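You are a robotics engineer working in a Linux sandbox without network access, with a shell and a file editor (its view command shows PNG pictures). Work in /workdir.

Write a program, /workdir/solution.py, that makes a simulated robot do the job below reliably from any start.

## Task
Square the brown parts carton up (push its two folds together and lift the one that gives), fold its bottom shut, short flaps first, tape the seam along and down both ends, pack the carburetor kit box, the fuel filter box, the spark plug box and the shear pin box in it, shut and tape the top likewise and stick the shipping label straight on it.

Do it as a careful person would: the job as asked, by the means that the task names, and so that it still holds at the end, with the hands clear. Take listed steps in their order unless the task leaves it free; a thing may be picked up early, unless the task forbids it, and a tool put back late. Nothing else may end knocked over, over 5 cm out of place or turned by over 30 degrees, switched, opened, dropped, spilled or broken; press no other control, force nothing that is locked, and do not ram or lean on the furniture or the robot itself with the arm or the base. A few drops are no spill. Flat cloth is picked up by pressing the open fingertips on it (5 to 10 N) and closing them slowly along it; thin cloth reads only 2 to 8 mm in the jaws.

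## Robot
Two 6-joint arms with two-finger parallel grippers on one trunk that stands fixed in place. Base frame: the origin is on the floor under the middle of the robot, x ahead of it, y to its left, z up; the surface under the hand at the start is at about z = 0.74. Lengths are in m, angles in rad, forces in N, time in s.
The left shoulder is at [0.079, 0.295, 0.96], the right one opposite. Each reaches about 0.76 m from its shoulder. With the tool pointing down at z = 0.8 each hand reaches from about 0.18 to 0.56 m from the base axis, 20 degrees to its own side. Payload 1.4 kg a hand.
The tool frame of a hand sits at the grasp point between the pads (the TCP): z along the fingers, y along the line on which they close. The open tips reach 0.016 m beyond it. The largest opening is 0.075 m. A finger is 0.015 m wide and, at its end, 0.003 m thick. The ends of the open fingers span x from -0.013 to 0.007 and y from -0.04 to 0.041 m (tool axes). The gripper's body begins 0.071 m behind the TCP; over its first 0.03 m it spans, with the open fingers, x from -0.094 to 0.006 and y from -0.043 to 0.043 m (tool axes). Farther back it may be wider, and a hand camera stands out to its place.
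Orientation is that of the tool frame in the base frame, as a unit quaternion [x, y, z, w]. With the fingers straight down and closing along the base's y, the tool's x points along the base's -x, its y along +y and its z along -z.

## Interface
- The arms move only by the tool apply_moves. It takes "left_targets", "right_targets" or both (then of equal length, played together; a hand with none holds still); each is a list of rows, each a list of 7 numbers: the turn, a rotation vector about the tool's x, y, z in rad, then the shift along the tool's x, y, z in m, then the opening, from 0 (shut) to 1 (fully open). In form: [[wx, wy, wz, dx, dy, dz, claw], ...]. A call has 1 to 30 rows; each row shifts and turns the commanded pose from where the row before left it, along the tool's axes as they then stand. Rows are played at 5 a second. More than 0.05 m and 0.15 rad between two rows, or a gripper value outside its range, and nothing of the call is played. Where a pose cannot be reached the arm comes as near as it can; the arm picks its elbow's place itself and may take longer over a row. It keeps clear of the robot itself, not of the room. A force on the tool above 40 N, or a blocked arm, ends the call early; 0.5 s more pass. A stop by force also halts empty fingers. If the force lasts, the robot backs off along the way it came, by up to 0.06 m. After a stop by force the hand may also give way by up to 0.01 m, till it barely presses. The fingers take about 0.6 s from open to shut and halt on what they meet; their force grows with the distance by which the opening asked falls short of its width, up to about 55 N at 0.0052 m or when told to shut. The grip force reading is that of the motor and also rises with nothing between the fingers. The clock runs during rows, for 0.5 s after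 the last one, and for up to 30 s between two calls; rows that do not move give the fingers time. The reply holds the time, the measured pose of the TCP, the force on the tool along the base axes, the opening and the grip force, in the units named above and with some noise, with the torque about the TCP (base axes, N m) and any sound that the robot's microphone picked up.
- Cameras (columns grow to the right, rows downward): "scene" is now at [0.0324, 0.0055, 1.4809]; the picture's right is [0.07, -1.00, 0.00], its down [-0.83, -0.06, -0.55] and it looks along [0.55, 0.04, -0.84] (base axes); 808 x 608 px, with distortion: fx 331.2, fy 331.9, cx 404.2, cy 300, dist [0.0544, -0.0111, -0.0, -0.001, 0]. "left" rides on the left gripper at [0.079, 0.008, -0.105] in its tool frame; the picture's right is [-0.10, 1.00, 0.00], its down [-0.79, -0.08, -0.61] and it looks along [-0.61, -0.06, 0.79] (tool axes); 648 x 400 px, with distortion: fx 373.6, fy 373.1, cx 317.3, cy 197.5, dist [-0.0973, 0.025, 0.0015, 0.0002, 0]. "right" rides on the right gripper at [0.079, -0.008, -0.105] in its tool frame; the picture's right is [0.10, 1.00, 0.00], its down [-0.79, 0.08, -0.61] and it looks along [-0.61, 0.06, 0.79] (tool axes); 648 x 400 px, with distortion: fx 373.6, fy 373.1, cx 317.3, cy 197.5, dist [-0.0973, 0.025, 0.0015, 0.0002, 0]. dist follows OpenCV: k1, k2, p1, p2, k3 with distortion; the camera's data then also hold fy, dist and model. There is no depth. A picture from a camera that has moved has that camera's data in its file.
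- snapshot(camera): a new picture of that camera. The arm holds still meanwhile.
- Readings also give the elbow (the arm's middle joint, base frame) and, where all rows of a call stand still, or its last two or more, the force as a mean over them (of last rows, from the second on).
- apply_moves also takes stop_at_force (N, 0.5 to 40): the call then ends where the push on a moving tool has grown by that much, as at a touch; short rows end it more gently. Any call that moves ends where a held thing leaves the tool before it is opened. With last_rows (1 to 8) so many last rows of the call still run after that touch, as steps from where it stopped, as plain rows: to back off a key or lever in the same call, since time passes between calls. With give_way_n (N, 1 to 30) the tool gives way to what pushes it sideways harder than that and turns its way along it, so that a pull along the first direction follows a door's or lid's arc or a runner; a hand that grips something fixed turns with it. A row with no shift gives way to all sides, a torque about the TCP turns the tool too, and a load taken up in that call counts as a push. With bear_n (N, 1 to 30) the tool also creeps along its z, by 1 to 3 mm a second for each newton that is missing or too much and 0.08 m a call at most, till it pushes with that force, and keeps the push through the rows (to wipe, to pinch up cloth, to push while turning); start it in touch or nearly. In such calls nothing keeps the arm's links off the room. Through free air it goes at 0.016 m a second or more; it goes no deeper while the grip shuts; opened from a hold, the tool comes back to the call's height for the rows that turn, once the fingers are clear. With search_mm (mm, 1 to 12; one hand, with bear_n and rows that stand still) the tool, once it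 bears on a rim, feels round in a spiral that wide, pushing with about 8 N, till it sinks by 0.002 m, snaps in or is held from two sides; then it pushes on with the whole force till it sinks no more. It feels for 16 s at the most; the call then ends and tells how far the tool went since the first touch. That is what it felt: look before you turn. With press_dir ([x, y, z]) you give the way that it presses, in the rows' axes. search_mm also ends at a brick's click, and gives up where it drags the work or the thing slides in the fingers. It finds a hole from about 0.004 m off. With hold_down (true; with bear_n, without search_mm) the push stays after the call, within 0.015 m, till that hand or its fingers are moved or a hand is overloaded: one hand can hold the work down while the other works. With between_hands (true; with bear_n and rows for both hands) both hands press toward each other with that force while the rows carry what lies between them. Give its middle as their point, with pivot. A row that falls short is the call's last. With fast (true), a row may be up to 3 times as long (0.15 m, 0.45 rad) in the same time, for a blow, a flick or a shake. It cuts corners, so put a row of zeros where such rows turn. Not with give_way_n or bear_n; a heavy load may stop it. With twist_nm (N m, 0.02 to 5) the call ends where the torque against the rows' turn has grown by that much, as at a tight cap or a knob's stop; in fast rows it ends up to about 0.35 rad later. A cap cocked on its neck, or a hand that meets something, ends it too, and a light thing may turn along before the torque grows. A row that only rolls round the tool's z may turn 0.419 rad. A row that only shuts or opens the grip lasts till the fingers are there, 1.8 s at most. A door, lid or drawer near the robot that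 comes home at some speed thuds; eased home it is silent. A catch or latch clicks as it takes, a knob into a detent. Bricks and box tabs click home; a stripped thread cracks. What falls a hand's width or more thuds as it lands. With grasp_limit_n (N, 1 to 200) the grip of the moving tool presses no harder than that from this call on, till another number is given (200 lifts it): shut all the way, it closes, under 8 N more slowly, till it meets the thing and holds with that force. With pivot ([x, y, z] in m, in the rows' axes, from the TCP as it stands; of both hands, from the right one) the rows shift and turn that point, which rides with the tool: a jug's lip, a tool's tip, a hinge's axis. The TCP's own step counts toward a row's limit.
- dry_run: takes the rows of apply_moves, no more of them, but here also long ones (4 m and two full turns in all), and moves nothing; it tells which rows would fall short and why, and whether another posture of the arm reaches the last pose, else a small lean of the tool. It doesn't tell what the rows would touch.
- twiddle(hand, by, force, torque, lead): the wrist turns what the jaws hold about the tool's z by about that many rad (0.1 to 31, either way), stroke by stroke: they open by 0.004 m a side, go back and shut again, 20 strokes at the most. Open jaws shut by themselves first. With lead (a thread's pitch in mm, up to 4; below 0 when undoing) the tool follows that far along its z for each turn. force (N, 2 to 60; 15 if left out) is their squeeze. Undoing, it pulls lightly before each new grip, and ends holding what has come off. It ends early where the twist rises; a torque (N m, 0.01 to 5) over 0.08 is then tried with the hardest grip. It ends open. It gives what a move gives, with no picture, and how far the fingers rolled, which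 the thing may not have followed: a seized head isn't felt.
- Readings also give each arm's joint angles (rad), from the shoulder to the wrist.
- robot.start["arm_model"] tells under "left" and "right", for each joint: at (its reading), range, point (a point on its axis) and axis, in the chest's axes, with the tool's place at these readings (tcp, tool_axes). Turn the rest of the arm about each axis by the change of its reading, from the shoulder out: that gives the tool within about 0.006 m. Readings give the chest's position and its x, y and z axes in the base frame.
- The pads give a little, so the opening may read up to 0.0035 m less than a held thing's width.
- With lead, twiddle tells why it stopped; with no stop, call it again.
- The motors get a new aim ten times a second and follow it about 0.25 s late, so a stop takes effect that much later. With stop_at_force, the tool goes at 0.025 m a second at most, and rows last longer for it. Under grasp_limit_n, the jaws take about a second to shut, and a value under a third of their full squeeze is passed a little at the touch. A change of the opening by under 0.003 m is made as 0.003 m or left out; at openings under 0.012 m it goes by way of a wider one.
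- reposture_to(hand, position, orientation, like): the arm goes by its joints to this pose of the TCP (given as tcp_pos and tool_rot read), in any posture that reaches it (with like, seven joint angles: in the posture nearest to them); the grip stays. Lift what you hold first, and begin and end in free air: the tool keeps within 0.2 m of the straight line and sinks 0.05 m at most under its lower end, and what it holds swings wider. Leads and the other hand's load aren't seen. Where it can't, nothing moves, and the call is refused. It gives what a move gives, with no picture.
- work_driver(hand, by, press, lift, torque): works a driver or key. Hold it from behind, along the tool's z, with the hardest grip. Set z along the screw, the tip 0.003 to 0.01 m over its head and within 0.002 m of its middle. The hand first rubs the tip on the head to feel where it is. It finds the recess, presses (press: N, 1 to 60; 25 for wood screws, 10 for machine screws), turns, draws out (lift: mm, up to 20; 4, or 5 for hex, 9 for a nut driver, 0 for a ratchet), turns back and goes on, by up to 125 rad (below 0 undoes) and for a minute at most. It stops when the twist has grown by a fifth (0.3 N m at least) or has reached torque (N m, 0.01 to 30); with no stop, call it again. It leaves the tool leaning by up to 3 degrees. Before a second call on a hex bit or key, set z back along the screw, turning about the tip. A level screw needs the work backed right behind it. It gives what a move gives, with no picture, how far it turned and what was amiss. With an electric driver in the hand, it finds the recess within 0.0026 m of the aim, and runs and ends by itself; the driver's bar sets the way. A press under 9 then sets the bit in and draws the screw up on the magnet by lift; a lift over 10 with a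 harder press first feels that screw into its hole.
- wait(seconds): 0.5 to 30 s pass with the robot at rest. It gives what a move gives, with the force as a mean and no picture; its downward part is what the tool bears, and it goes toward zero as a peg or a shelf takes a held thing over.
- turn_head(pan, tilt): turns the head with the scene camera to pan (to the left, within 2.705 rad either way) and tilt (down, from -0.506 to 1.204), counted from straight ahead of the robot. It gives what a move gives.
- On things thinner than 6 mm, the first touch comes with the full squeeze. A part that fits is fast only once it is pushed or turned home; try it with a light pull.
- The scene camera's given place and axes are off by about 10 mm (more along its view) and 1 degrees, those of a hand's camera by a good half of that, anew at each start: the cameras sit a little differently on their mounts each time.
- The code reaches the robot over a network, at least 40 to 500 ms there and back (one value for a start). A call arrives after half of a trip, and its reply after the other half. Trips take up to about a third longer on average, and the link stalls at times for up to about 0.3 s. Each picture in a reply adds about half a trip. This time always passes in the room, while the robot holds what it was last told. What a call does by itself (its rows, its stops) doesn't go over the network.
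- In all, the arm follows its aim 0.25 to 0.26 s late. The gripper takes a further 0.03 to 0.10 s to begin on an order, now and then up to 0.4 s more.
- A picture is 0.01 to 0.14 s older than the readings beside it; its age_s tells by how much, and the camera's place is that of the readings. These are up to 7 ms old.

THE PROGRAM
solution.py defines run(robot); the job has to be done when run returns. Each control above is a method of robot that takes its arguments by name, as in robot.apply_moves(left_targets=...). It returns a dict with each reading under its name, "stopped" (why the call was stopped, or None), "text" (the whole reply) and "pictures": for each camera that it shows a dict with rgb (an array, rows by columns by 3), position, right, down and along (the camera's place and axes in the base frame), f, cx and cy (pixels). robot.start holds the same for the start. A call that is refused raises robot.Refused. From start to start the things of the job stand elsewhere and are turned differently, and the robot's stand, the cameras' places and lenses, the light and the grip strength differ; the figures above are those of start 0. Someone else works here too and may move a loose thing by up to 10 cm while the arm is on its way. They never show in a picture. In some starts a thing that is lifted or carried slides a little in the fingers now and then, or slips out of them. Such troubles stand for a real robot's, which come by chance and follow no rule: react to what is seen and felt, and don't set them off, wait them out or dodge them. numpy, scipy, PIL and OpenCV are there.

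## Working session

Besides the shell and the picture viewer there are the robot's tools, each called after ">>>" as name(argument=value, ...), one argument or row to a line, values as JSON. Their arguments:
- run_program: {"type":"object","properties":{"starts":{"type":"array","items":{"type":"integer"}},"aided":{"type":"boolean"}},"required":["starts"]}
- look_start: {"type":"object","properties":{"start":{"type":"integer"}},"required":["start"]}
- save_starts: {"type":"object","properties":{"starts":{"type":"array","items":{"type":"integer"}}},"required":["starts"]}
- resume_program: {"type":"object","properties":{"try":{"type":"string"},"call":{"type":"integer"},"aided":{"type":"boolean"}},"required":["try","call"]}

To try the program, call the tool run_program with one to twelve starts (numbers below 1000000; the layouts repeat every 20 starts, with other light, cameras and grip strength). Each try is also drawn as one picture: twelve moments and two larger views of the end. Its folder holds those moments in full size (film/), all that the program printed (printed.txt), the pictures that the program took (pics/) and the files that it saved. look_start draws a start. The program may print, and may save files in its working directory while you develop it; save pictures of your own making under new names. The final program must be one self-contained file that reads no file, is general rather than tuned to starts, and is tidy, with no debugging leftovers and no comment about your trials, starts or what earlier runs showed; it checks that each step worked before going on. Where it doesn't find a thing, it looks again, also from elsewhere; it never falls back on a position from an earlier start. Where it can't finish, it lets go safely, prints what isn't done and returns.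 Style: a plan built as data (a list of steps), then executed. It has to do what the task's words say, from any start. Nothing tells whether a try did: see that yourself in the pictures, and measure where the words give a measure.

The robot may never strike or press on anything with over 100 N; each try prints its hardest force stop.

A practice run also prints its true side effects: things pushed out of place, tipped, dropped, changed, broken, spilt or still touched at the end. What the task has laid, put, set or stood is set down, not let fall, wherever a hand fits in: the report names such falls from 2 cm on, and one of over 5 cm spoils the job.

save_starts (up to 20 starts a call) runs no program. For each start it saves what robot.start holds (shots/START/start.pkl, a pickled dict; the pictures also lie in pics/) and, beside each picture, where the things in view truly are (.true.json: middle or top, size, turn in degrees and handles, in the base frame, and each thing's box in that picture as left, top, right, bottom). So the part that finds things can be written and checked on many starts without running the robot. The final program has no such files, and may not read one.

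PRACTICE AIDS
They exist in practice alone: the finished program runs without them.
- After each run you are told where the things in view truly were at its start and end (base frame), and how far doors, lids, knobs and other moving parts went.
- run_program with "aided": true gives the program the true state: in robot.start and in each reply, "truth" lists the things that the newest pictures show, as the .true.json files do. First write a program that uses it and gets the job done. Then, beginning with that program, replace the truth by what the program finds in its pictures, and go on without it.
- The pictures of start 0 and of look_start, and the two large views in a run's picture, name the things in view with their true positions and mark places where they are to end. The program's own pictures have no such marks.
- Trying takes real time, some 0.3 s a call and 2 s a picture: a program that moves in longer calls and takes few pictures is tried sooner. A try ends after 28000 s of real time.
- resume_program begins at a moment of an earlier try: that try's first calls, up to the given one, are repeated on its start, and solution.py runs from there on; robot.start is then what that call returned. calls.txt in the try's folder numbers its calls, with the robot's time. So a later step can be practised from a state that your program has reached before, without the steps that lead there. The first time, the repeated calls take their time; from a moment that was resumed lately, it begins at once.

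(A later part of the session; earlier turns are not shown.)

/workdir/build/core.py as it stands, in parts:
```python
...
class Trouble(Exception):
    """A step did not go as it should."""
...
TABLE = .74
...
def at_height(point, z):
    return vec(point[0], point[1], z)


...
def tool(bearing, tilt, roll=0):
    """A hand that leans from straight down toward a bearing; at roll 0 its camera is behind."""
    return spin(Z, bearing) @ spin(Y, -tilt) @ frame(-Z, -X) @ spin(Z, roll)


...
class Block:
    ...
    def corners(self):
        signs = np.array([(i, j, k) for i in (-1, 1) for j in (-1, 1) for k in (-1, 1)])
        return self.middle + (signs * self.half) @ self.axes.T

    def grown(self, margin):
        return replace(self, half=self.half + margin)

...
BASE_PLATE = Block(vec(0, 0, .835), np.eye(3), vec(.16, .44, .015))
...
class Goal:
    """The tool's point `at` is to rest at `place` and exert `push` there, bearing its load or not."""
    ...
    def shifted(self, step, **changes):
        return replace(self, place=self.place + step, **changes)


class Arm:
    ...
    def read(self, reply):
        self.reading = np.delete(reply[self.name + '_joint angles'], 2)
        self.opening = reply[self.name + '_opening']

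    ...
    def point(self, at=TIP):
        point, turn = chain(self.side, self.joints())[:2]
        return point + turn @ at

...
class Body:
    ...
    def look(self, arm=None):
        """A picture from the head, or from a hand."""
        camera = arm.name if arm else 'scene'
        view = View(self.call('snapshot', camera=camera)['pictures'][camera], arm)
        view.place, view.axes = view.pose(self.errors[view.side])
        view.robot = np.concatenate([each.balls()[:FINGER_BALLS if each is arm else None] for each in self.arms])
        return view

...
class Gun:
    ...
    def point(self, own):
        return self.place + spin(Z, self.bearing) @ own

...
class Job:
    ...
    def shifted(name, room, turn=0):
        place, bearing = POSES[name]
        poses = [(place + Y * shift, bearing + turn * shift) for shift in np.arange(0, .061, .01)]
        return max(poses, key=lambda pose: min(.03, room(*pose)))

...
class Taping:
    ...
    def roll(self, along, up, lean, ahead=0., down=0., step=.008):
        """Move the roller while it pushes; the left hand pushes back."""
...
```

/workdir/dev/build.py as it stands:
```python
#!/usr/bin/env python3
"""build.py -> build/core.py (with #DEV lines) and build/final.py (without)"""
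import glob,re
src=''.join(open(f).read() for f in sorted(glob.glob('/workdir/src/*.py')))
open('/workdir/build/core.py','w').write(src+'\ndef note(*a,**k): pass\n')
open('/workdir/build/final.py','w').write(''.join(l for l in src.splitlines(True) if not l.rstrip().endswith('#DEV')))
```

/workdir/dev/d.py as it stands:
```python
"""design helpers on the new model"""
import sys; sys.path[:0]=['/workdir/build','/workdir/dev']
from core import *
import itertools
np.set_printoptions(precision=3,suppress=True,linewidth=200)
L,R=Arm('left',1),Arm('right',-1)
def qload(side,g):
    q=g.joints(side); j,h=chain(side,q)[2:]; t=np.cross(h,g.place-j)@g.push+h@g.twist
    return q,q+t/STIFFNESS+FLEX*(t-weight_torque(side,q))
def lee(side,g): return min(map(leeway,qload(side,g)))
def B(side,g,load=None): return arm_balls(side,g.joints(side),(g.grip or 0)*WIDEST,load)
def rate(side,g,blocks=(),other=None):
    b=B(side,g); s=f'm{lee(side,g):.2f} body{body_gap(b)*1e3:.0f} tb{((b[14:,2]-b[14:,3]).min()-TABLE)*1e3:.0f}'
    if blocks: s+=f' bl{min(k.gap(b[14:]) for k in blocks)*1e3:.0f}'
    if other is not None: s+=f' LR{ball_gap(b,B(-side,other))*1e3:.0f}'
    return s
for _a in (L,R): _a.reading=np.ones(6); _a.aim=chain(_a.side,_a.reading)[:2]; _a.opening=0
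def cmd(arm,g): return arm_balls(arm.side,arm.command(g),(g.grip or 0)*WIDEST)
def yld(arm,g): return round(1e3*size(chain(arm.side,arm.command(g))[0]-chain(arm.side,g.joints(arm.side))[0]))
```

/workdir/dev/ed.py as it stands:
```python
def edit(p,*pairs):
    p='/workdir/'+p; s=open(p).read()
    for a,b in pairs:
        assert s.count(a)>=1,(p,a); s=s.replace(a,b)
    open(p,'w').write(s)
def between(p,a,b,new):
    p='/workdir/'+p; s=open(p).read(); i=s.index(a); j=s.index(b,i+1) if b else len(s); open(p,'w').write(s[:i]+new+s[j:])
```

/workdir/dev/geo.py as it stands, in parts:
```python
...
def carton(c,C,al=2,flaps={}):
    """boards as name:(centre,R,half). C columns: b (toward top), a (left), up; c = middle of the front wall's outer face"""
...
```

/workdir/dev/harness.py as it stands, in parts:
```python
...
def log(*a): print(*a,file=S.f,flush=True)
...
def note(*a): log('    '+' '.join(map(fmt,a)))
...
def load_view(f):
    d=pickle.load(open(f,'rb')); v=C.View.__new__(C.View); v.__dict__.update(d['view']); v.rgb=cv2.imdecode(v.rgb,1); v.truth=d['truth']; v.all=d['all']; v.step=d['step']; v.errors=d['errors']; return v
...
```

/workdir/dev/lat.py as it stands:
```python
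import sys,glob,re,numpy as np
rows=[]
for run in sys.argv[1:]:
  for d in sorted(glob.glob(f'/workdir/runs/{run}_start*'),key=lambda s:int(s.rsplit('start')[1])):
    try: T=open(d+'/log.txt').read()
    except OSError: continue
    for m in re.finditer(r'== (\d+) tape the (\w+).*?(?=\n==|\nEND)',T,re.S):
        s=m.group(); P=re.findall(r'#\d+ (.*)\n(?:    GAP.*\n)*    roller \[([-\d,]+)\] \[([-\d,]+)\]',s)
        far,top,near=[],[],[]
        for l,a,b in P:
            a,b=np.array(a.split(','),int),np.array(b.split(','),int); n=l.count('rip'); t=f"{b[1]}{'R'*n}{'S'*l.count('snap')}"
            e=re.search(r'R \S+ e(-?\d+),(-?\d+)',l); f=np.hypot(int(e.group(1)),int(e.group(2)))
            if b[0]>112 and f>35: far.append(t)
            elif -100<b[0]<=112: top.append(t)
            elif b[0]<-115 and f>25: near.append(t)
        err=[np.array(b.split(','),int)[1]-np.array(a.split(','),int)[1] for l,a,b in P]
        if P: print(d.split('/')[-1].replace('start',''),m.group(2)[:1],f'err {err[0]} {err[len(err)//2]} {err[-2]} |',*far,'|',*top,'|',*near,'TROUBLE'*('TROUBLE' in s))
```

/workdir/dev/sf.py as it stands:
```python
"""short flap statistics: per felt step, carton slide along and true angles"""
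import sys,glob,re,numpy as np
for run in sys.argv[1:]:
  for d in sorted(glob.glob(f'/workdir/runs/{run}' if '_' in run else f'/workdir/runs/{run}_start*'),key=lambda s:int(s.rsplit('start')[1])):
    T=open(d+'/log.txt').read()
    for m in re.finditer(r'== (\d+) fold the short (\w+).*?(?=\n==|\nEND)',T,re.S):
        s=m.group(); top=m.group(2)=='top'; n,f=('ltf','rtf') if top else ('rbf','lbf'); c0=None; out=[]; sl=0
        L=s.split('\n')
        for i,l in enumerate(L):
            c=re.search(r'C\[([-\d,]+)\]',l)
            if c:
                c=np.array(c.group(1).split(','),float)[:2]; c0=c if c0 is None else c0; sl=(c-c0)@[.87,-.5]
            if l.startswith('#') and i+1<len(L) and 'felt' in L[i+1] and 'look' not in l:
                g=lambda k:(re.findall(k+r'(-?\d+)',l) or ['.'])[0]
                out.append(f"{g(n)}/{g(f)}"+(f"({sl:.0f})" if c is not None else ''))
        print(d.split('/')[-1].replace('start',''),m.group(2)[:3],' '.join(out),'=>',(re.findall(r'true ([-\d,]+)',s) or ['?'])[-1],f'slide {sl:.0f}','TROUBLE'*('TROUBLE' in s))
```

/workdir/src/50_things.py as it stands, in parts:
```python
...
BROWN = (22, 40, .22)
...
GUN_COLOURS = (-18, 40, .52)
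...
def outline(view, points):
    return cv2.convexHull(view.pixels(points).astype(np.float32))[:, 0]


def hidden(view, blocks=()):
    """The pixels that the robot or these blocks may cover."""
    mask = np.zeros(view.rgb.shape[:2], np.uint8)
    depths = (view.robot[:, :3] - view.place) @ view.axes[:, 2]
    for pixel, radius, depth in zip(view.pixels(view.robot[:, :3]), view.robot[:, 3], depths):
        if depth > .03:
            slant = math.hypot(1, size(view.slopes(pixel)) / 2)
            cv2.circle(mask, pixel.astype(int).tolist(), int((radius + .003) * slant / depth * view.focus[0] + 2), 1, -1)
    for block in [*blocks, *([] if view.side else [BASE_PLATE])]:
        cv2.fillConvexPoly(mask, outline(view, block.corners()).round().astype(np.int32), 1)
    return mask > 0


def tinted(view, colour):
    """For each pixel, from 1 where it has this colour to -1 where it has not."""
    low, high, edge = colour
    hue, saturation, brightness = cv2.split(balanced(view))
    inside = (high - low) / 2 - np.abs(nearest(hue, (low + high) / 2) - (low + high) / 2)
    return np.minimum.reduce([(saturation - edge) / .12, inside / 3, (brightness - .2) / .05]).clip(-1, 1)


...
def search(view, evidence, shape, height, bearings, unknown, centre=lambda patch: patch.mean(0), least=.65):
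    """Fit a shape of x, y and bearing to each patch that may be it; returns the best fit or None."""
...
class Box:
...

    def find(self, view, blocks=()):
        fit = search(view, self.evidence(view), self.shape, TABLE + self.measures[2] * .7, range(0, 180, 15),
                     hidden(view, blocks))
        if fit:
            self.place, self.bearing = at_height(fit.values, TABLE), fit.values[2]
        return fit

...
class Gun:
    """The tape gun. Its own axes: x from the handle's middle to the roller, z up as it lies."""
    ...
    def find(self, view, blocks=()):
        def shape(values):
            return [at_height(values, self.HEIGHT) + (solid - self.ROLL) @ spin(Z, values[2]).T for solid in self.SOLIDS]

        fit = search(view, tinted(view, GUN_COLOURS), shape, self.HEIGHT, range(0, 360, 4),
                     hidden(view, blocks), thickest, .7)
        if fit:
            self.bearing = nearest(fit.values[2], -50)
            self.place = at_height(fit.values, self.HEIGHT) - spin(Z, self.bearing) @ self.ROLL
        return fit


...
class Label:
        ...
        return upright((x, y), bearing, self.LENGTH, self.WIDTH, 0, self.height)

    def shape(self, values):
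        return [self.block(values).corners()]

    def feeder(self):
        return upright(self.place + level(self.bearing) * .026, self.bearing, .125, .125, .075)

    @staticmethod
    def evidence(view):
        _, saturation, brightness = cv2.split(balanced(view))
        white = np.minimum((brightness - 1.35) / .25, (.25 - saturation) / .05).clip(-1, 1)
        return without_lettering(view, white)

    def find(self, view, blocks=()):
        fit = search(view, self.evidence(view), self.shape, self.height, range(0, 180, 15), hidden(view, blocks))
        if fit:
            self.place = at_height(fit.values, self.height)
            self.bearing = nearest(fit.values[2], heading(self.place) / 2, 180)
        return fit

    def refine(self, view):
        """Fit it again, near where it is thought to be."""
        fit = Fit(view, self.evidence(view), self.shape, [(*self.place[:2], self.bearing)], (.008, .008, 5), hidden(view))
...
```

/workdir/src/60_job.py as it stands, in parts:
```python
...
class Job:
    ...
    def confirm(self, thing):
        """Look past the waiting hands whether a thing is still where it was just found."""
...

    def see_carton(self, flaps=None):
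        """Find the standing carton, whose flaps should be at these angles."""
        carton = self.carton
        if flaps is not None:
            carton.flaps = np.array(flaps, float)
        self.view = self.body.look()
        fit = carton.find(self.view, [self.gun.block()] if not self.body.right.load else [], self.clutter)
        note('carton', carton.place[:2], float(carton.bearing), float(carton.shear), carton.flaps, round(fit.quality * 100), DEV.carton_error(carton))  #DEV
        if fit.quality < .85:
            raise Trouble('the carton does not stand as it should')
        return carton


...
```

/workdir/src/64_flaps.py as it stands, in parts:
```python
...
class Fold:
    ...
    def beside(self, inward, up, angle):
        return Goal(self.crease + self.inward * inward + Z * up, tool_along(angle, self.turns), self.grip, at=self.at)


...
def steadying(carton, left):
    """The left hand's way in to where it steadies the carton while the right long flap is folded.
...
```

>>> run_program(
  starts=[7,16,3,12],
  aided=true,
)

```text
start 7: the program ran to its end; ended at 626 s after 351 calls; force stops 0; side effects: none; picture: runs/091_start7/film.png
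truly, at the start (base frame, m): brown parts carton middle [0.458, -0.125, 0.742], turned -104.0 degrees; carburetor kit box middle [0.542, 0.147, 0.757], turned -168.0 degrees; brown parts carton inside top [0.413, -0.114, 0.818], turned -104.0 degrees; fuel filter box middle [0.665, -0.044, 0.761], turned -176.0 degrees; spark plug box middle [0.385, 0.133, 0.753], turned -159.0 degrees; shear pin box middle [0.52, 0.288, 0.755], turned 14.0 degrees; shipping label middle [0.706, -0.412, 0.815], turned -69.0 degrees; brown parts carton back bottom flap middle [0.334, -0.248, 0.751], turned to 0.0 degrees (shut 90.0, open 0.0); brown parts carton front bottom flap middle [0.37, -0.103, 0.742], turned to 0.0 degrees (shut 90.0, open 0.0); brown parts carton left bottom flap middle [0.381, -0.075, 0.748], turned to 0.0 degrees (shut 90.0, open 0.0); brown parts carton back wall middle [0.422, -0.27, 0.751], turned to 178.0 degrees (shut 90.0, open 0.0); brown parts carton left wall middle [0.466, -0.096, 0.748], turned to 2.0 degrees (shut 90.0, open 0.0); brown parts carton back top flap middle [0.511, -0.293, 0.751], turned to 0.0 degrees (shut 90.0, open 0.0); brown parts carton front top flap middle [0.547, -0.147, 0.742], turned to 0.0 degrees (shut 90.0, open 0.0); brown parts carton left top flap middle [0.551, -0.117, 0.748], turned to 0.0 degrees (shut 90.0, open 0.0)
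truly, at the end (base frame, m): fuel filter box middle [0.524, 0.383, 0.761], turned -180.0 degrees; shipping label middle [0.706, -0.412, 0.815], turned -69.0 degrees; red tape gun middle [0.519, -0.517, 0.769], turned -97.0 degrees
truly, parts that move: brown parts carton back bottom flap turns from 90 (shut) to 0 (open) degrees: 0 at the start, -73.2 to 90.3 on the way, 53.2 at the end; brown parts carton front bottom flap turns from 90 (shut) to 0 (open) degrees: 0 at the start, -1.9 to 90.3 on the way, 53.1 at the end; brown parts carton left bottom flap turns from 90 (shut) to 0 (open) degrees: 0 at the start, 0 to 152.7 on the way, 92.3 at the end; brown parts carton back wall turns from 90 (shut) to 0 (open) degrees: 178 at the start, 45 to 178 on the way, 92.6 at the end; brown parts carton left wall turns from 90 (shut) to 0 (open) degrees: 2 at the start, 2 to 135 on the way, 87.4 at the end; brown parts carton back top flap turns from 90 (shut) to 0 (open) degrees: 0 at the start, -1.7 to 6.6 on the way, 1.4 at the end; brown parts carton front top flap turns from 90 (shut) to 0 (open) degrees: 0 at the start, -2.7 to 3.6 on the way, 0.4 at the end; brown parts carton left top flap turns from 90 (shut) to 0 (open) degrees: 0 at the start, -1.1 to 0 on the way, -1 at the end

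start 16: the program ran to its end; ended at 1583 s after 865 calls; force stops 0; side effects: none; picture: runs/091_start16/film.png
truly, at the start (base frame, m): brown parts carton middle [0.33, 0.015, 0.742], turned -90.0 degrees; carburetor kit box middle [0.411, 0.402, 0.757], turned -75.0 degrees; brown parts carton inside top [0.283, 0.015, 0.818], turned -90.0 degrees; fuel filter box middle [0.4, 0.277, 0.761], turned -153.0 degrees; spark plug box middle [0.368, 0.169, 0.753], turned 2.0 degrees; shear pin box middle [0.245, 0.395, 0.755], turned 153.0 degrees; shipping label middle [0.5, -0.305, 0.815], turned -90.0 degrees; brown parts carton back bottom flap middle [0.239, -0.135, 0.751], turned to 0.0 degrees (shut 90.0, open 0.0); brown parts carton front bottom flap middle [0.239, 0.015, 0.742], turned to 0.0 degrees (shut 90.0, open 0.0); brown parts carton back wall middle [0.33, -0.135, 0.751], turned to 178.0 degrees (shut 90.0, open 0.0); brown parts carton left bottom flap middle [0.243, 0.045, 0.748], turned to 0.0 degrees (shut 90.0, open 0.0); brown parts carton left wall middle [0.33, 0.045, 0.748], turned to 2.0 degrees (shut 90.0, open 0.0); brown parts carton back top flap middle [0.421, -0.135, 0.751], turned to 0.0 degrees (shut 90.0, open 0.0); brown parts carton front top flap middle [0.421, 0.015, 0.742], turned to 0.0 degrees (shut 90.0, open 0.0); brown parts carton left top flap middle [0.417, 0.045, 0.748], turned to 0.0 degrees (shut 90.0, open 0.0); label feeder middle [0.526, -0.305, 0.777], turned -90.0 degrees
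truly, at the end (base frame, m): brown parts carton middle [0.474, 0.07, 0.795], turned -30.0 degrees; carburetor kit box middle [0.415, 0.05, 0.764], turned -28.0 degrees; brown parts carton inside top [0.436, 0.004, 0.748], turned -30.0 degrees; fuel filter box middle [0.374, -0.005, 0.768], turned 151.0 degrees; spark plug box middle [0.459, -0.047, 0.76], turned -33.0 degrees; shear pin box middle [0.497, 0.007, 0.762], turned 146.0 degrees; shipping label middle [0.5, -0.305, 0.815], turned -90.0 degrees; red tape gun middle [0.348, -0.413, 0.769], turned -87.0 degrees; label feeder middle [0.526, -0.305, 0.777], turned -90.0 degrees
truly, parts that move: brown parts carton back bottom flap turns from 90 (shut) to 0 (open) degrees: 0 at the start, -78.4 to 90.3 on the way, 90 at the end; brown parts carton front bottom flap turns from 90 (shut) to 0 (open) degrees: 0 at the start, 0 to 90.3 on the way, 90 at the end; brown parts carton back wall turns from 90 (shut) to 0 (open) degrees: 178 at the start, 45 to 178 on the way, 90.2 at the end; brown parts carton left bottom flap turns from 90 (shut) to 0 (open) degrees: 0 at the start, 0 to 149.2 on the way, 89.7 at the end; brown parts carton left wall turns from 90 (shut) to 0 (open) degrees: 2 at the start, 2 to 135 on the way, 89.8 at the end; brown parts carton back top flap turns from 90 (shut) to 0 (open) degrees: 0 at the start, -2.2 to 13.6 on the way, 2.4 at the end; brown parts carton front top flap turns from 90 (shut) to 0 (open) degrees: 0 at the start, -1.9 to 90.3 on the way, 53.1 at the end; brown parts carton left top flap turns from 90 (shut) to 0 (open) degrees: 0 at the start, -51.1 to 135.4 on the way, 87.3 at the end

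start 3: the program ran to its end; ended at 1517 s after 895 calls; force stops 0; side effects: none; picture: runs/091_start3/film.png
truly, at the start (base frame, m): brown parts carton middle [0.38, 0.039, 0.742], turned -104.0 degrees; carburetor kit box middle [0.379, 0.309, 0.757], turned 57.0 degrees; brown parts carton inside top [0.335, 0.051, 0.818], turned -104.0 degrees; fuel filter box middle [0.516, 0.23, 0.761], turned -168.0 degrees; spark plug box middle [0.216, 0.236, 0.753], turned -124.0 degrees; shear pin box middle [0.267, 0.447, 0.755], turned 1.0 degrees; shipping label middle [0.514, -0.214, 0.815], turned -105.0 degrees; brown parts carton back bottom flap middle [0.255, -0.084, 0.751], turned to 0.0 degrees (shut 90.0, open 0.0); brown parts carton front bottom flap middle [0.292, 0.062, 0.742], turned to 0.0 degrees (shut 90.0, open 0.0); brown parts carton left bottom flap middle [0.303, 0.09, 0.748], turned to 0.0 degrees (shut 90.0, open 0.0); brown parts carton back wall middle [0.343, -0.106, 0.751], turned to 178.0 degrees (shut 90.0, open 0.0); brown parts carton left wall middle [0.388, 0.068, 0.748], turned to 2.0 degrees (shut 90.0, open 0.0); brown parts carton back top flap middle [0.432, -0.129, 0.751], turned to 0.0 degrees (shut 90.0, open 0.0); brown parts carton front top flap middle [0.469, 0.016, 0.742], turned to 0.0 degrees (shut 90.0, open 0.0); brown parts carton left top flap middle [0.472, 0.047, 0.748], turned to 0.0 degrees (shut 90.0, open 0.0); label feeder middle [0.539, -0.221, 0.777], turned -105.0 degrees
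truly, at the end (base frame, m): brown parts carton middle [0.476, 0.111, 0.795], turned -40.0 degrees; carburetor kit box middle [0.418, 0.106, 0.764], turned -39.0 degrees; fuel filter box middle [0.368, 0.057, 0.768], turned 142.0 degrees; spark plug box middle [0.445, -0.008, 0.76], turned 137.0 degrees; shear pin box middle [0.49, 0.045, 0.762], turned -42.0 degrees; shipping label middle [0.514, -0.214, 0.815], turned -105.0 degrees; red tape gun middle [0.353, -0.351, 0.769], turned -85.0 degrees
truly, parts that move: brown parts carton back bottom flap turns from 90 (shut) to 0 (open) degrees: 0 at the start, -69.9 to 90.3 on the way, 90 at the end; brown parts carton front bottom flap turns from 90 (shut) to 0 (open) degrees: 0 at the start, 0 to 90.3 on the way, 90 at the end; brown parts carton left bottom flap turns from 90 (shut) to 0 (open) degrees: 0 at the start, 0 to 150.8 on the way, 89.7 at the end; brown parts carton back wall turns from 90 (shut) to 0 (open) degrees: 178 at the start, 45 to 178 on the way, 92.4 at the end; brown parts carton left wall turns from 90 (shut) to 0 (open) degrees: 2 at the start, 2 to 135 on the way, 87.6 at the end; brown parts carton back top flap turns from 90 (shut) to 0 (open) degrees: 0 at the start, -2.6 to 8.7 on the way, 1.5 at the end; brown parts carton front top flap turns from 90 (shut) to 0 (open) degrees: 0 at the start, -2 to 5 on the way, 1.4 at the end; brown parts carton left top flap turns from 90 (shut) to 0 (open) degrees: 0 at the start, -63.4 to 135.4 on the way, 81.9 at the end

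start 12: the program ran to its end; ended at 1821 s after 1040 calls; force stops 0; side effects: none; picture: runs/091_start12/film.png
truly, at the start (base frame, m): brown parts carton middle [0.422, 0.019, 0.742], turned -82.0 degrees; carburetor kit box middle [0.422, 0.247, 0.757], turned -101.0 degrees; brown parts carton inside top [0.375, 0.012, 0.818], turned -82.0 degrees; fuel filter box middle [0.404, 0.355, 0.761], turned 0.0 degrees; spark plug box middle [0.221, 0.347, 0.753], turned -162.0 degrees; shear pin box middle [0.278, 0.185, 0.755], turned 44.0 degrees; shipping label middle [0.392, -0.353, 0.815], turned -91.0 degrees; brown parts carton back bottom flap middle [0.352, -0.142, 0.751], turned to 0.0 degrees (shut 90.0, open 0.0); brown parts carton front bottom flap middle [0.331, 0.006, 0.742], turned to 0.0 degrees (shut 90.0, open 0.0); brown parts carton back wall middle [0.443, -0.13, 0.751], turned to 178.0 degrees (shut 90.0, open 0.0); brown parts carton left bottom flap middle [0.331, 0.036, 0.748], turned to 0.0 degrees (shut 90.0, open 0.0); brown parts carton left wall middle [0.418, 0.049, 0.748], turned to 2.0 degrees (shut 90.0, open 0.0); brown parts carton back top flap middle [0.533, -0.117, 0.751], turned to 0.0 degrees (shut 90.0, open 0.0); brown parts carton front top flap middle [0.512, 0.031, 0.742], turned to 0.0 degrees (shut 90.0, open 0.0); brown parts carton left top flap middle [0.504, 0.061, 0.748], turned to 0.0 degrees (shut 90.0, open 0.0); label feeder middle [0.418, -0.353, 0.777], turned -91.0 degrees
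truly, at the end (base frame, m): brown parts carton middle [0.433, 0.117, 0.795], turned 10.0 degrees; carburetor kit box middle [0.397, 0.071, 0.764], turned -174.0 degrees; fuel filter box middle [0.398, 0.002, 0.768], turned 5.0 degrees; spark plug box middle [0.496, 0.016, 0.76], turned -173.0 degrees; shear pin box middle [0.495, 0.087, 0.762], turned 9.0 degrees; shipping label middle [0.304, -0.355, 0.74], turned -97.0 degrees; red tape gun middle [0.344, -0.513, 0.769], turned 7.0 degrees; label feeder middle [0.418, -0.353, 0.777], turned -91.0 degrees
truly, parts that move: brown parts carton back bottom flap turns from 90 (shut) to 0 (open) degrees: 0 at the start, -68.6 to 90.3 on the way, 90 at the end; brown parts carton front bottom flap turns from 90 (shut) to 0 (open) degrees: 0 at the start, -5.5 to 90.4 on the way, 90 at the end; brown parts carton back wall turns from 90 (shut) to 0 (open) degrees: 178 at the start, 45 to 178 on the way, 90 at the end; brown parts carton left bottom flap turns from 90 (shut) to 0 (open) degrees: 0 at the start, 0 to 153.1 on the way, 89.7 at the end; brown parts carton left wall turns from 90 (shut) to 0 (open) degrees: 2 at the start, 2 to 135 on the way, 90 at the end; brown parts carton back top flap turns from 90 (shut) to 0 (open) degrees: 0 at the start, -1.9 to 90.3 on the way, 90.3 at the end; brown parts carton front top flap turns from 90 (shut) to 0 (open) degrees: 0 at the start, -0.7 to 90.3 on the way, 90.3 at the end; brown parts carton left top flap turns from 90 (shut) to 0 (open) degrees: 0 at the start, -66.1 to 135.4 on the way, 90 at the end
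```

```bash
cd /workdir; dev/st 091 130; python3 dev/sf.py 091 | cut -c1-260; python3 dev/lat.py 091
```

```text
091_start3 #666 22 'a long flap is not creased') @fold_long_flaps:1721
    #740 22 'a long flap is not creased') @fold_long_flaps:1721
    #814 22 'a long flap is not creased') @fold_long_flaps:1721
    #888 22 'a long flap is not creased') @fold_long_flaps:1721
    END FAIL 22 t 1517 real 1844
091_start7 #314 9 'the tape gun has been moved') @confirm:1235<grip_gun:1761<take_gun:1974
    #324 9 'the tape gun has been moved') @confirm:1235<grip_gun:1761<take_gun:1974
    #334 9 'the tape gun has been moved') @confirm:1235<grip_gun:1761<take_gun:1974
    #344 9 'the tape gun has been moved') @confirm:1235<grip_gun:1761<take_gun:1974
    END FAIL 9 t 626 real 734
091_start12 #93 1 'the shear pin box is not where it was') @see_box:2160<grip_box:2179<move_box:2222<clear_work_area:223
    #456 17 'the left hand falls short of its goal') @travel:656<travel:1196<pack:2280
    #676 22 'a long flap is not creased') @fold_long_flaps:1721
    #760 22 'a long flap is not creased') @fold_long_flaps:1721
    #799 22 'a long flap is not creased') @fold_long_flaps:1721
    #937 26 'the tape gun is not back in its place') @return_gun:1820
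    #993 29 'the label is not in the fingers') @see_label_grip:2382<lay_label:2400
    #1005 28 'the right hand falls short of its goal') @travel:656<travel:1196<take_label:2344
    #1014 28 'the right hand falls short of its goal') @travel:656<travel:1196<take_label:2344
    #1023 28 'the right hand falls short of its goal') @travel:656<travel:1196<take_label:2344
    #1032 28 'the right hand falls short of its goal') @travel:656<travel:1196<take_label:2344
    END FAIL 28 t 1820 real 2231
091_start16 #70 1 'the fuel filter box is not where it was') @see_box:2160<grip_box:2179<move_box:2222<clear_work_area:223
    #656 22 'a long flap is not creased') @fold_long_flaps:1721
    #729 22 'a long flap is not creased') @fold_long_flaps:1721
    #807 22 'a long flap is not creased') @fold_long_flaps:1721
    #858 22 'a long flap is not creased') @fold_long_flaps:1721
    END FAIL 22 t 1583 real 1912
091_3 bot 4/3(1) 16/12(-0) 18/18(1) 21/24(1) 28/41(1) 38/51(4) 45/52(4) 56/68 69/84 83/101 100/128 112/139 133/147 146/151 147/151 => 88,90,0,-21 slide -0 
091_3 top 5/5(4) 8/13(3) 10/19(3) 20/30(3) 24/48(3) 24/54(3) 4/25(3) 7/27(3) 31/49(3) 43/55(3) 52/73(3) 61/91(3) 73/97(3) 84/115(3) 102/127(3) 124/143(3) 135/149(3) 135/149(3) => 81,89,1,1 slide 3 
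091_3 top 81/89(-6) 81/89(-6) 81/89(-6) 81/89(-6) 81/89(-6) 81/89(-6) 81/92(-6) 82/108(-6) 102/135(-6) 121/146(-6) 135/149(-6) 135/149(-6) => 82,91,1,-2 slide -11 
091_3 top 82/90(-11) 82/90(-11) 82/90(-11) 82/90(-11) 82/90(-11) 82/90(-11) 82/92(-11) 83/109(-11) 105/135(-11) 126/147(-11) 135/149(-11) 135/150(-11) => 82,91,1,-1 slide -16 
091_3 top 82/91(-10) 82/91(-10) 82/91(-10) 82/91(-10) 82/91(-10) 82/91(-10) 82/94(-10) 82/107(-10) 101/133(-10) 118/145(-10) 134/149(-10) 135/150(-10) => 82,91,1,-1 slide -15 
091_7 bot 3/2 15/11 17/15 23/19 35/30 48/44 62/48(-1) 80/52(-1) 96/74(-8) 117/96(-8) 137/135(-8) 147/147(-8) 147/150(-6) 148/153(-1) 148/153(-1) => 89,92,-1,-22 slide -0 
091_12 bot 4/2 17/11 21/16 27/23 36/26 49/32 49/35 51/35 53/39 68/42(-16) 75/44(-17) 82/66(-19) 96/92(-18) 112/133(-18) 137/152(-11) 148/153(-10) => 89,92,-1,-29 slide -8 
091_12 top 3/5(5) 8/13(3) 9/20(3) 22/28(3) 24/43(3) 24/57(3) 4/26(4) 11/27(4) 33/51(4) 43/55(4) 54/73(4) 65/92(4) 77/105(4) 89/122(4) 112/131(4) 135/149(4) 135/150(4) => 81,90,1,1 slide -1 
091_12 top 81/90(-14) 81/90(-14) 81/90(-14) 81/90(-14) 81/90(-14) 81/90(-14) 81/90(-14) 81/93(-14) 99/117(-14) 121/146(-14) 135/150(-14) 135/150(-14) => 82,91,2,-1 slide -18 
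091_12 top  => 87,91,53,1 slide 0 
091_12 top  => 87,91,53,12 slide -34 
091_16 bot 3/2(6) 16/19(2) 19/31(2) 24/46(2) 34/52(2) 46/53(2) 59/68(3) 79/84(3) 94/100(3) 106/132(3) 124/146(3) 145/149(3) 147/149(3) => 96,96,0,-22 slide 2 
091_16 top 7/4(5) 8/14(5) 9/22(5) 22/35(5) 24/45(5) 24/52(5) 5/24(5) 8/24(5) 30/46(5) 42/51(5) 51/67(5) 59/81(5) 72/93(5) 86/116(5) 105/128(5) 125/146(5) 135/148(5) 135/149(5) => 81,89,1,0 slide 4 
091_16 top 81/89(3) 81/89(3) 81/89(3) 81/89(3) 81/89(3) 81/89(3) 81/90(3) 89/105(3) 111/137(3) 131/148(3) 135/149(3) 135/149(3) => 82,91,1,1 slide -2 
091_16 top 82/90(0) 82/90(0) 82/90(0) 82/90(0) 82/90(0) 82/90(0) 82/91(0) 88/105(0) 110/135(0) 132/148(0) 135/149(0) => 82,91,1,1 slide -5 
091_16 top  => 87,90,53,1 slide -10 
091_3 b err 3 -5 -2 | -1R -4R -4 -3 -3R -1 | 2R -1R -1R -1R -4R -2R -1R -4R -4R -5 -8 -7 | -5R -3R -2 -2R 0 1S 
091_12 b err 3 2 4 | -3R 0R -2 0R -2 2 | 9 4R 3 -3R 0R 3R 3R 0R 0R -3 -2 | 2 2 0R 2R 1 2S 
091_12 t err -2 -1 1 | -2R -7 -7 -3R -2 | 5R -2 2R -2R 0R -2R 0R 1R | 4R 0R 1 0R 2 2S 
091_16 b err 2 -3 5 | -3R -5 -6 -6R -3 0R | 4 -3R 0R -3R 0R -2R -3R -4RR -8 -8 | -3R -1R -2 -1R 
```

```bash
cd /workdir; awk '/^== 22/{c++} c==1' runs/091_start16/log.txt | head -62 | cut -c1-170 | sed 's/ bbf90//; s/ fbf90//; s/ lbf90//; s/ rbf90//'
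```

```text
== 22 fold the long top flaps (call 630, t 1110)
#631 look scene | C[453,42,795]y-30t90
    carton [409,-37] -31.5 -88m [92.2,95.8,3.3,-0.1] 95 (err [-8,-11] -2 true 81,89,1,0)
#632 L 353,30,969 e-8,1,1 o18   | C[417,-26,795]y-30t90 ltf81 lw88 rtf89
#633 R 293,-98,964 e4,1,-4 o0   | C[417,-26,795]y-30t90 ltf81 lw88 rtf89
#634 L 357,25,871 e-3,-3,3 o0 R 294,-94,895 e3,-1,-1 o0   | C[417,-26,795]y-30t90 ltf81 lw88 rtf89
#635 L 347,35,845 e3,-6,16 o0 R 305,-69,899 e-2,-2,-4 o0   | C[417,-26,795]y-30t90 ltf97 lw88 rtf89
    felt [-3.3] [50] ((5 0)) [0,0,0]
#636 L 345,22,842 e2,15,8 o0 R 320,-55,913 e-4,-5,-9 o0   | C[417,-25,795]y-31t90 btf8 ltf102 lw88 rtf89
    felt [15.2] [66] ((5 4)) [1.6,-0.9,0.0]
#637 L 353,17,841 e-5,5,5 o0 R 319,-49,888 e-6,-6,-10 o0   | C[420,-19,795]y-33t90 btf6 ltf100 lw88 rtf89
    felt [29.6] [44] ((5 -8)) [3.4,-0.2,0.0]
#638 L 358,23,841 e-3,2,6 o0 R 323,-44,885 e-6,-6,-9 o0   | C[422,-14,795]y-35t90 btf5 ltf99 lw88 rtf89
    felt [38.2] [46] ((5 3)) [4.0,1.1,0.0]
    felt [38.2] [46] ((5 3)) [0,0,0]
#639 L 354,22,840 e17,0,10 o0 R 322,-37,871 e-12,-9,-13 o0   | C[422,-7,795]y-37t90 btf6 ltf104 lw88 rtf89
    felt [56.5] [40] ((5 11)) [260,606,0]
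#640 L 352,24,839 e12,-1,10 o0 R 325,-33,855 e-12,-11,-13 o0   | C[424,-1,795]y-38t90 btf3 ltf105 lw88 rtf89
    felt [81.6] [39] ((5 25)) [1032,1282,0]
#641 L 354,28,838 e5,-7,9 o0 R 329,-31,845 e-3,-3,6 o0   | C[426,2,795]y-38t90 ltf107 lw88 rtf89
    felt [96.3] [43] ((5 25)) [2.1,1.8,0.0]
#642 look scene | C[426,2,795]y-38t90 ltf107 lw88 rtf89
#643 L 354,31,858 e-6,3,-9 o0 R 329,-28,847 e17,21,35 o0   | C[426,2,795]y-38t90 ltf81 lw88 rtf89
#644 L 413,87,923 e6,-5,23 o0   | C[426,2,795]y-38t90 ltf81 lw88 rtf89
#645 L 388,70,904 e-2,3,-3 o0 R 330,-28,846 e20,27,31 o0   | C[426,2,795]y-38t90 btf3 ltf81 lw88 rtf89
#646 look scene | C[426,2,795]y-38t90 btf3 ltf81 lw88 rtf89
    felt [-1.7] [55] ((6 10)) [0,0,0]
#647 L 360,41,913 e-1,5,-5 o0 R 330,-34,829 e-6,-8,-6 o0   | C[426,3,795]y-38t90 btf2 ltf81 lw88 rtf89
    felt [31.0] [74] ((6 13)) [-62,40,0]
#648 L 344,30,885 e-2,4,3 o0 R 330,-34,829 e2,-3,-1 o0   | C[426,3,795]y-38t90 btf2 ltf81 lw88 rtf89
    felt [57.2] [66] ((6 -3)) [-203,784,0]
#649 L 346,31,853 e-3,2,4 o0 R 322,-38,826 e8,4,5 o0   | C[426,3,795]y-38t90 ltf81 lw88 rtf89
    felt [86.7] [54] ((6 -11)) [-0.4,1.5,0.0]
#650 L 353,30,838 e3,-8,17 o0 R 322,-44,825 e14,14,12 o0   | C[426,3,795]y-38t90 ftf-2 ltf114 lw88 rtf89
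#651 wait   | C[426,3,795]y-38t90 ftf-2 ltf116 lw88 rtf89
#652 look scene | C[426,3,795]y-38t90 ftf-2 ltf116 lw88 rtf89
#653 L 380,60,952 e-5,1,-8 o0 R 312,-59,951 e0,0,-8 o0   | C[427,3,795]y-38t90 ltf81 lw88 rtf89
#654 L 257,502,1029 e-3,2,-1 o75   | C[427,3,795]y-38t90 ltf81 lw88 rtf89
#655 R 265,-497,1028 e5,2,-1 o75   | C[472,65,795]y-38t90
#656 look scene | C[472,65,795]y-38t90
    carton [419,-8] -39.2 894m [42.0,93.8,3.0,-1.1] 97 (err [-8,-11] -1 true 81,89,-2,0)
  print: Trying to fold the long top flaps: a long flap is not creased.
TROUBLE 22 Trouble('a long flap is not creased')
  @ fold_long_flaps:1721 < carry_out:2523
#657 look scene | C[472,65,795]y-38t90
#658 L 252,503,1106 e-5,1,-4 o75   | C[472,65,795]y-38t90
#659 R 269,-498,1107 e3,0,-2 o75   | C[472,65,795]y-38t90
#660 L 253,503,1026 e-6,2,-4 o75   | C[472,65,795]y-38t90
#661 R 263,-499,1030 e3,1,0 o75   | C[472,65,795]y-38t90
#662 wait   | C[472,65,795]y-38t90
== 21 fold the short top flaps (call 662, t 1174)
#663 look scene | C[472,65,795]y-38t90
    carton [418,-8] -38.8 306m [42.0,92.8,1.5,-1.2] 97 (err [-9,-11] -1 true 81,89,-2,0)
#664 look scene | C[472,65,795]y-38t90
    carton [418,-8] -39.4 194m [42.9,94.4,1.9,-0.4] 97 (err [-9,-11] -1 true 81,89,-2,0)
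#665 L 489,100,795 e-6,4,7 o14   | C[472,65,795]y-38t90 ltf81 lw88 rtf89
#666 R 332,-101,789 e2,3,1 o8   | C[427,3,795]y-38t90 ltf81 lw88 rtf89
#667 L 493,97,777 e-2,2,8 o19 R 332,-101,770 e1,2,2 o19   | C[427,3,795]y-38t90 ltf81 lw88
#668 L 482,90,769 e22,28,-1 o74 R 345,-93,772 e-24,-32,-25 o75   | C[427,3,795]y-38t90 ltf81 lw88
#669 look scene | C[427,3,795]y-38t90 ltf81 lw88
    span 154m
#670 L 473,89,770 e13,28,-19 o74 R 339,-97,775 e-29,-36,-40 o74   | C[420,0,797]y-37t90 ltf81 lw88
```

```bash
cd /workdir; dev/py <<'EOF'
from ed import *
between('src/64_flaps.py','def steadying(','    return [left.beside(-.035, .12, 0)','''def steadying(carton, left):
    """The left hand's way in to where it backs up the carton while the right long flap is folded.

    On the packed carton it stands astride the left flap, so that its inner finger holds down the
    near flap, which the boxes keep from being bent far enough to lie level by itself.
    """
    if carton.quarters:
        astride = Goal(carton.point(-.075, .075, -.012), tool(carton.bearing, 45), .6)
        return [astride.shifted(Z * .12), astride, astride.shifted(carton.across * -.018)]
''')
EOF
awk '/^== 8/{c++} c==1' runs/091_start7/log.txt | head -34 | cut -c1-120 | sed 's/|.*//'
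```

```text
== 8 turn the tape gun round (call 281, t 498)
#282 look scene 
    find tape gun ([452,-580,769] 2.7 87 100)
#283 R 455,-583,813 e2,-3,4 o60   
#284 look scene 
    confirm tape gun [0,1,0]
#285 R 454,-583,783 e1,-3,6 o60   
#286 R 455,-583,755 e3,-3,8 o60   
#287 R 456,-584,753 e3,-5,6 o22   
#288 R 450,-581,781 e-15,3,-27 o22   
    gun [-7,-7,-9]
#289 R 504,-430,789 e-11,5,-22 o22   
#290 R 506,-431,752 e-1,-5,7 o22   
#291 R 506,-432,753 e-1,-5,8 o60   
#292 R 504,-430,832 e-1,1,-10 o60   
#293 R 261,-499,1027 e1,1,-3 o75   
#294 wait   
== 9 take the tape gun for the bottom (call 294, t 524)
#295 look scene 
    carton [421,-47] -21.4 -1.5 [93.4,96.1,54.5,50.4] 96 (err [-1,4] 1 true 90,92,53,53)
#296 look scene 
    carton [422,-47] -21.3 -1.2 [93.9,97.8,54.5,50.3] 96 (err [-1,4] 1 true 90,92,53,53)
#297 L 461,75,847 e-1,-1,4 o10   
#298 R 372,-167,845 e3,-2,2 o8   
#299 L 463,75,832 e1,-1,9 o19 R 370,-166,825 e2,-2,2 o19   
#300 L 456,63,830 e15,27,0 o74 R 372,-156,824 e-18,-29,-17 o74   
#301 look scene 
    span 159m
#302 L 450,65,834 e9,29,-14 o74 R 369,-158,830 e-21,-31,-28 o74   
    span 159m
#303 L 455,68,845 e14,30,-3 o74 R 362,-151,839 e-19,-31,-23 o74   
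    span 160m
#304 L 456,70,846 e16,31,-3 o74 R 350,-144,838 e-21,-32,-25 o74   
#305 look scene 
```

```bash
cd /workdir; ls runs/091_start7/v3[01]*; python3 dev/views.py 2 2.2 520,300,808,560 runs/091_start7/v312_scene.pkl runs/091_start7/v314_scene.pkl
```

```text
runs/091_start7/v301_scene.pkl
runs/091_start7/v305_scene.pkl
runs/091_start7/v311_scene.pkl
runs/091_start7/v312_scene.pkl
runs/091_start7/v314_scene.pkl
runs/091_start7/v315_scene.pkl
```

View /workdir/pics/a.png

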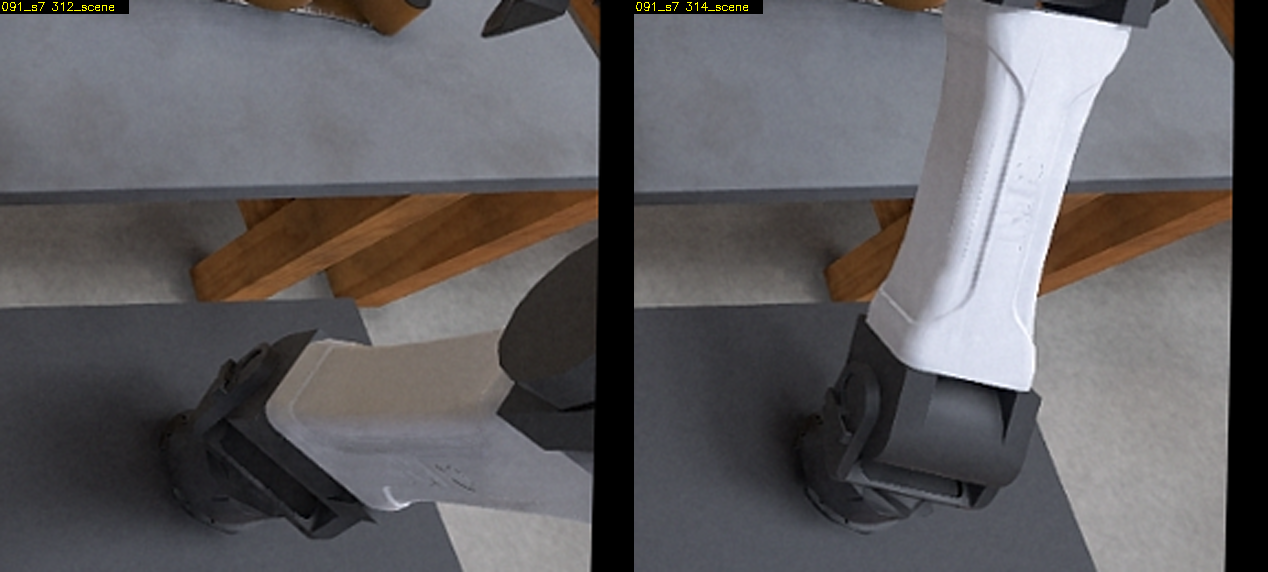

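```bash
cd /workdir; grep -h "confirm\|find tape" runs/091_start7/log.txt | cut -c1-80 | tail -9; grep -h "confirm" runs/08[1256]_start*/log.txt runs/09*/log.txt | awk '{print $2,$3,$4,$5}' | grep -v "\[-\?[0-4],-\?[0-4],0\]" | sort | uniq -c | sort -rn | head -20; grep -n "confirm" src/*.py
```

```text
    find tape gun ([509,-420,769] -96.3 80 100)
    confirm tape gun [8,17,0]
  @ confirm:1235 < grip_gun:1761 < take_gun:1974 < carry_out:2523
    find tape gun ([509,-420,769] -96.3 80 100)
    confirm tape gun [6,16,0]
  @ confirm:1235 < grip_gun:1761 < take_gun:1974 < carry_out:2523
    find tape gun ([511,-420,769] -96.8 80 100)
    confirm tape gun [9,19,0]
  @ confirm:1235 < grip_gun:1761 < take_gun:1974 < carry_out:2523
      4 confirm:1235 < grip_gun:1761 <
      4 confirm:1218 < grip_gun:1702 <
      3 tape gun None 
      2 tape gun [9,19,0] 
      1 tape gun [8,17,0] 
      1 tape gun [6,16,0] 
      1 tape gun [4,14,0] 
      1 tape gun [3,13,0] 
      1 tape gun ([6,2,0] 2.6
      1 tape gun ([6,2,0] 2.0
      1 tape gun ([6,2,0] 1.8
      1 tape gun ([6,1,0] 883m
      1 tape gun ([6,0,0] 584m
      1 tape gun ([5,1,0] 2.1
      1 tape gun ([5,1,0] 1.7
      1 tape gun ([5,0,0] 984m
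      1 tape gun ([5,0,0] 525m
      1 tape gun ([5,0,0] -292m
      1 tape gun ([5,0,0] -150m
      1 tape gun ([5,-3,0] 848m
src/60_job.py:66:    def confirm(self, thing):
src/60_job.py:71:        note('confirm', thing.name, seen and now.middle - before.middle)  #DEV
src/62_square.py:47:    job.confirm(flat)
src/62_square.py:110:    job.confirm(flat)
src/66_tape.py:38:    job.confirm(gun)
```

```bash
cd /workdir; dev/py <<'EOF'
from ed import *
between('src/60_job.py','    def confirm(self, thing):','    def see_carton(','''    def confirm(self, thing):
        """Look past the waiting hands whether a thing that was just found shows where it did not."""
        before, now = self.view, self.body.look()
        near = covered(now, [thing.block().grown(.06)]) & ~hidden(before) & ~hidden(now)
        new = near & (thing.evidence(now) > .5) & ~binary_dilation(thing.evidence(before) > -.5, iterations=3)
        note('confirm', thing.name, int(new.sum()))  #DEV
        if new.sum() > 40:
            raise Trouble(f'the {thing.name} has been moved')

''')
edit('src/50_things.py',
('''def hidden(view, blocks=()):
''','''def covered(view, blocks):
    mask = np.zeros(view.rgb.shape[:2], np.uint8)
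    for block in blocks:
        cv2.fillConvexPoly(mask, outline(view, block.corners()).round().astype(np.int32), 1)
    return mask > 0


def hidden(view, blocks=()):
'''),
('''    for block in [*blocks, *([] if view.side else [BASE_PLATE])]:
        cv2.fillConvexPoly(mask, outline(view, block.corners()).round().astype(np.int32), 1)
    return mask > 0
''','''    return (mask > 0) | covered(view, [*blocks, *([] if view.side else [BASE_PLATE])])
'''),
('''    def find(self, view, blocks=()):
        def shape(values):
            return [at_height(values, self.HEIGHT)''','''    @staticmethod
    def evidence(view):
        return tinted(view, GUN_COLOURS)

    def find(self, view, blocks=()):
        def shape(values):
            return [at_height(values, self.HEIGHT)'''),
('''search(view, tinted(view, GUN_COLOURS), shape, self.HEIGHT, range(0, 360, 4),
                     hidden(view, blocks), thickest, .7)''','''search(view, self.evidence(view), shape, self.HEIGHT, range(0, 360, 4), hidden(view, blocks), thickest, .7)'''),
('''    def find(self, view, blocks=()):
        evidence = np.minimum(tinted(view, BROWN), -tinted(view, GUN_COLOURS))
        fit = search(view, cv2.morphologyEx(evidence, cv2.MORPH_CLOSE, np.ones((5, 5))),
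                     lambda values: [self.block(values).corners()], TABLE + .009, range(-90, 90, 6),
                     hidden(view, blocks))
''','''    @staticmethod
    def evidence(view):
        return cv2.morphologyEx(np.minimum(tinted(view, BROWN), -Gun.evidence(view)), cv2.MORPH_CLOSE, np.ones((5, 5)))

    def find(self, view, blocks=()):
        fit = search(view, self.evidence(view), lambda values: [self.block(values).corners()], TABLE + .009,
                     range(-90, 90, 6), hidden(view, blocks))
'''))
EOF
python3 dev/build.py; cat > /tmp/cf.py <<'EOF'
from d import *
import harness as H, glob, re, core
core.note=lambda *a:None
out={'tape gun':[],'flat carton':[]}; sens={'tape gun':[],'flat carton':[]}
for d in sorted(glob.glob('/workdir/runs/08[1256]_start*')+glob.glob('/workdir/runs/09*')):
    T=open(d+'/log.txt').read()
    for m in re.finditer(r'#(\d+) look scene[^\n]*\n    find (tape gun|flat carton) \(\[(-?\d+),(-?\d+),(\d+)\] (-?[\d.]+m?)(?:(?!look scene).)*?#(\d+) look scene[^\n]*\n    confirm',T,re.S):
        a,b=(H.load_view(f'{d}/v{int(m.group(k)):03d}_scene.pkl') for k in (1,7))
        br=m.group(6); br=float(br[:-1])/1e3 if br[-1]=='m' else float(br)
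        t=(Gun if m.group(2)=='tape gun' else FlatCarton)(np.array(m.group(3,4,5),float)/1e3,br)
        near=covered(b,[t.block().grown(.06)])&~hidden(a)&~hidden(b); old=~binary_dilation(t.evidence(a)>-.5,iterations=3); e=t.evidence(b)>.5
        out[t.name].append(int((near&e&old).sum()))
        sens[t.name].append(min(int((near&np.roll(e,s,ax)&old).sum()) for s in (-10,10) for ax in (0,1)))
for k in out: print(k,len(out[k]),sorted(out[k])[-12:],'moved 2cm (worst dir):',np.percentile(sens[k],(5,25,50)))
EOF
dev/py /tmp/cf.py
```

```text
tape gun 89 [0, 0, 0, 0, 1, 1, 1, 3, 4, 6, 19, 25] moved 2cm (worst dir): [ 15.  91. 116.]
flat carton 85 [0, 0, 0, 0, 0, 0, 0, 0, 0, 0, 0, 10] moved 2cm (worst dir): [ 83.6 235.  300. ]
```

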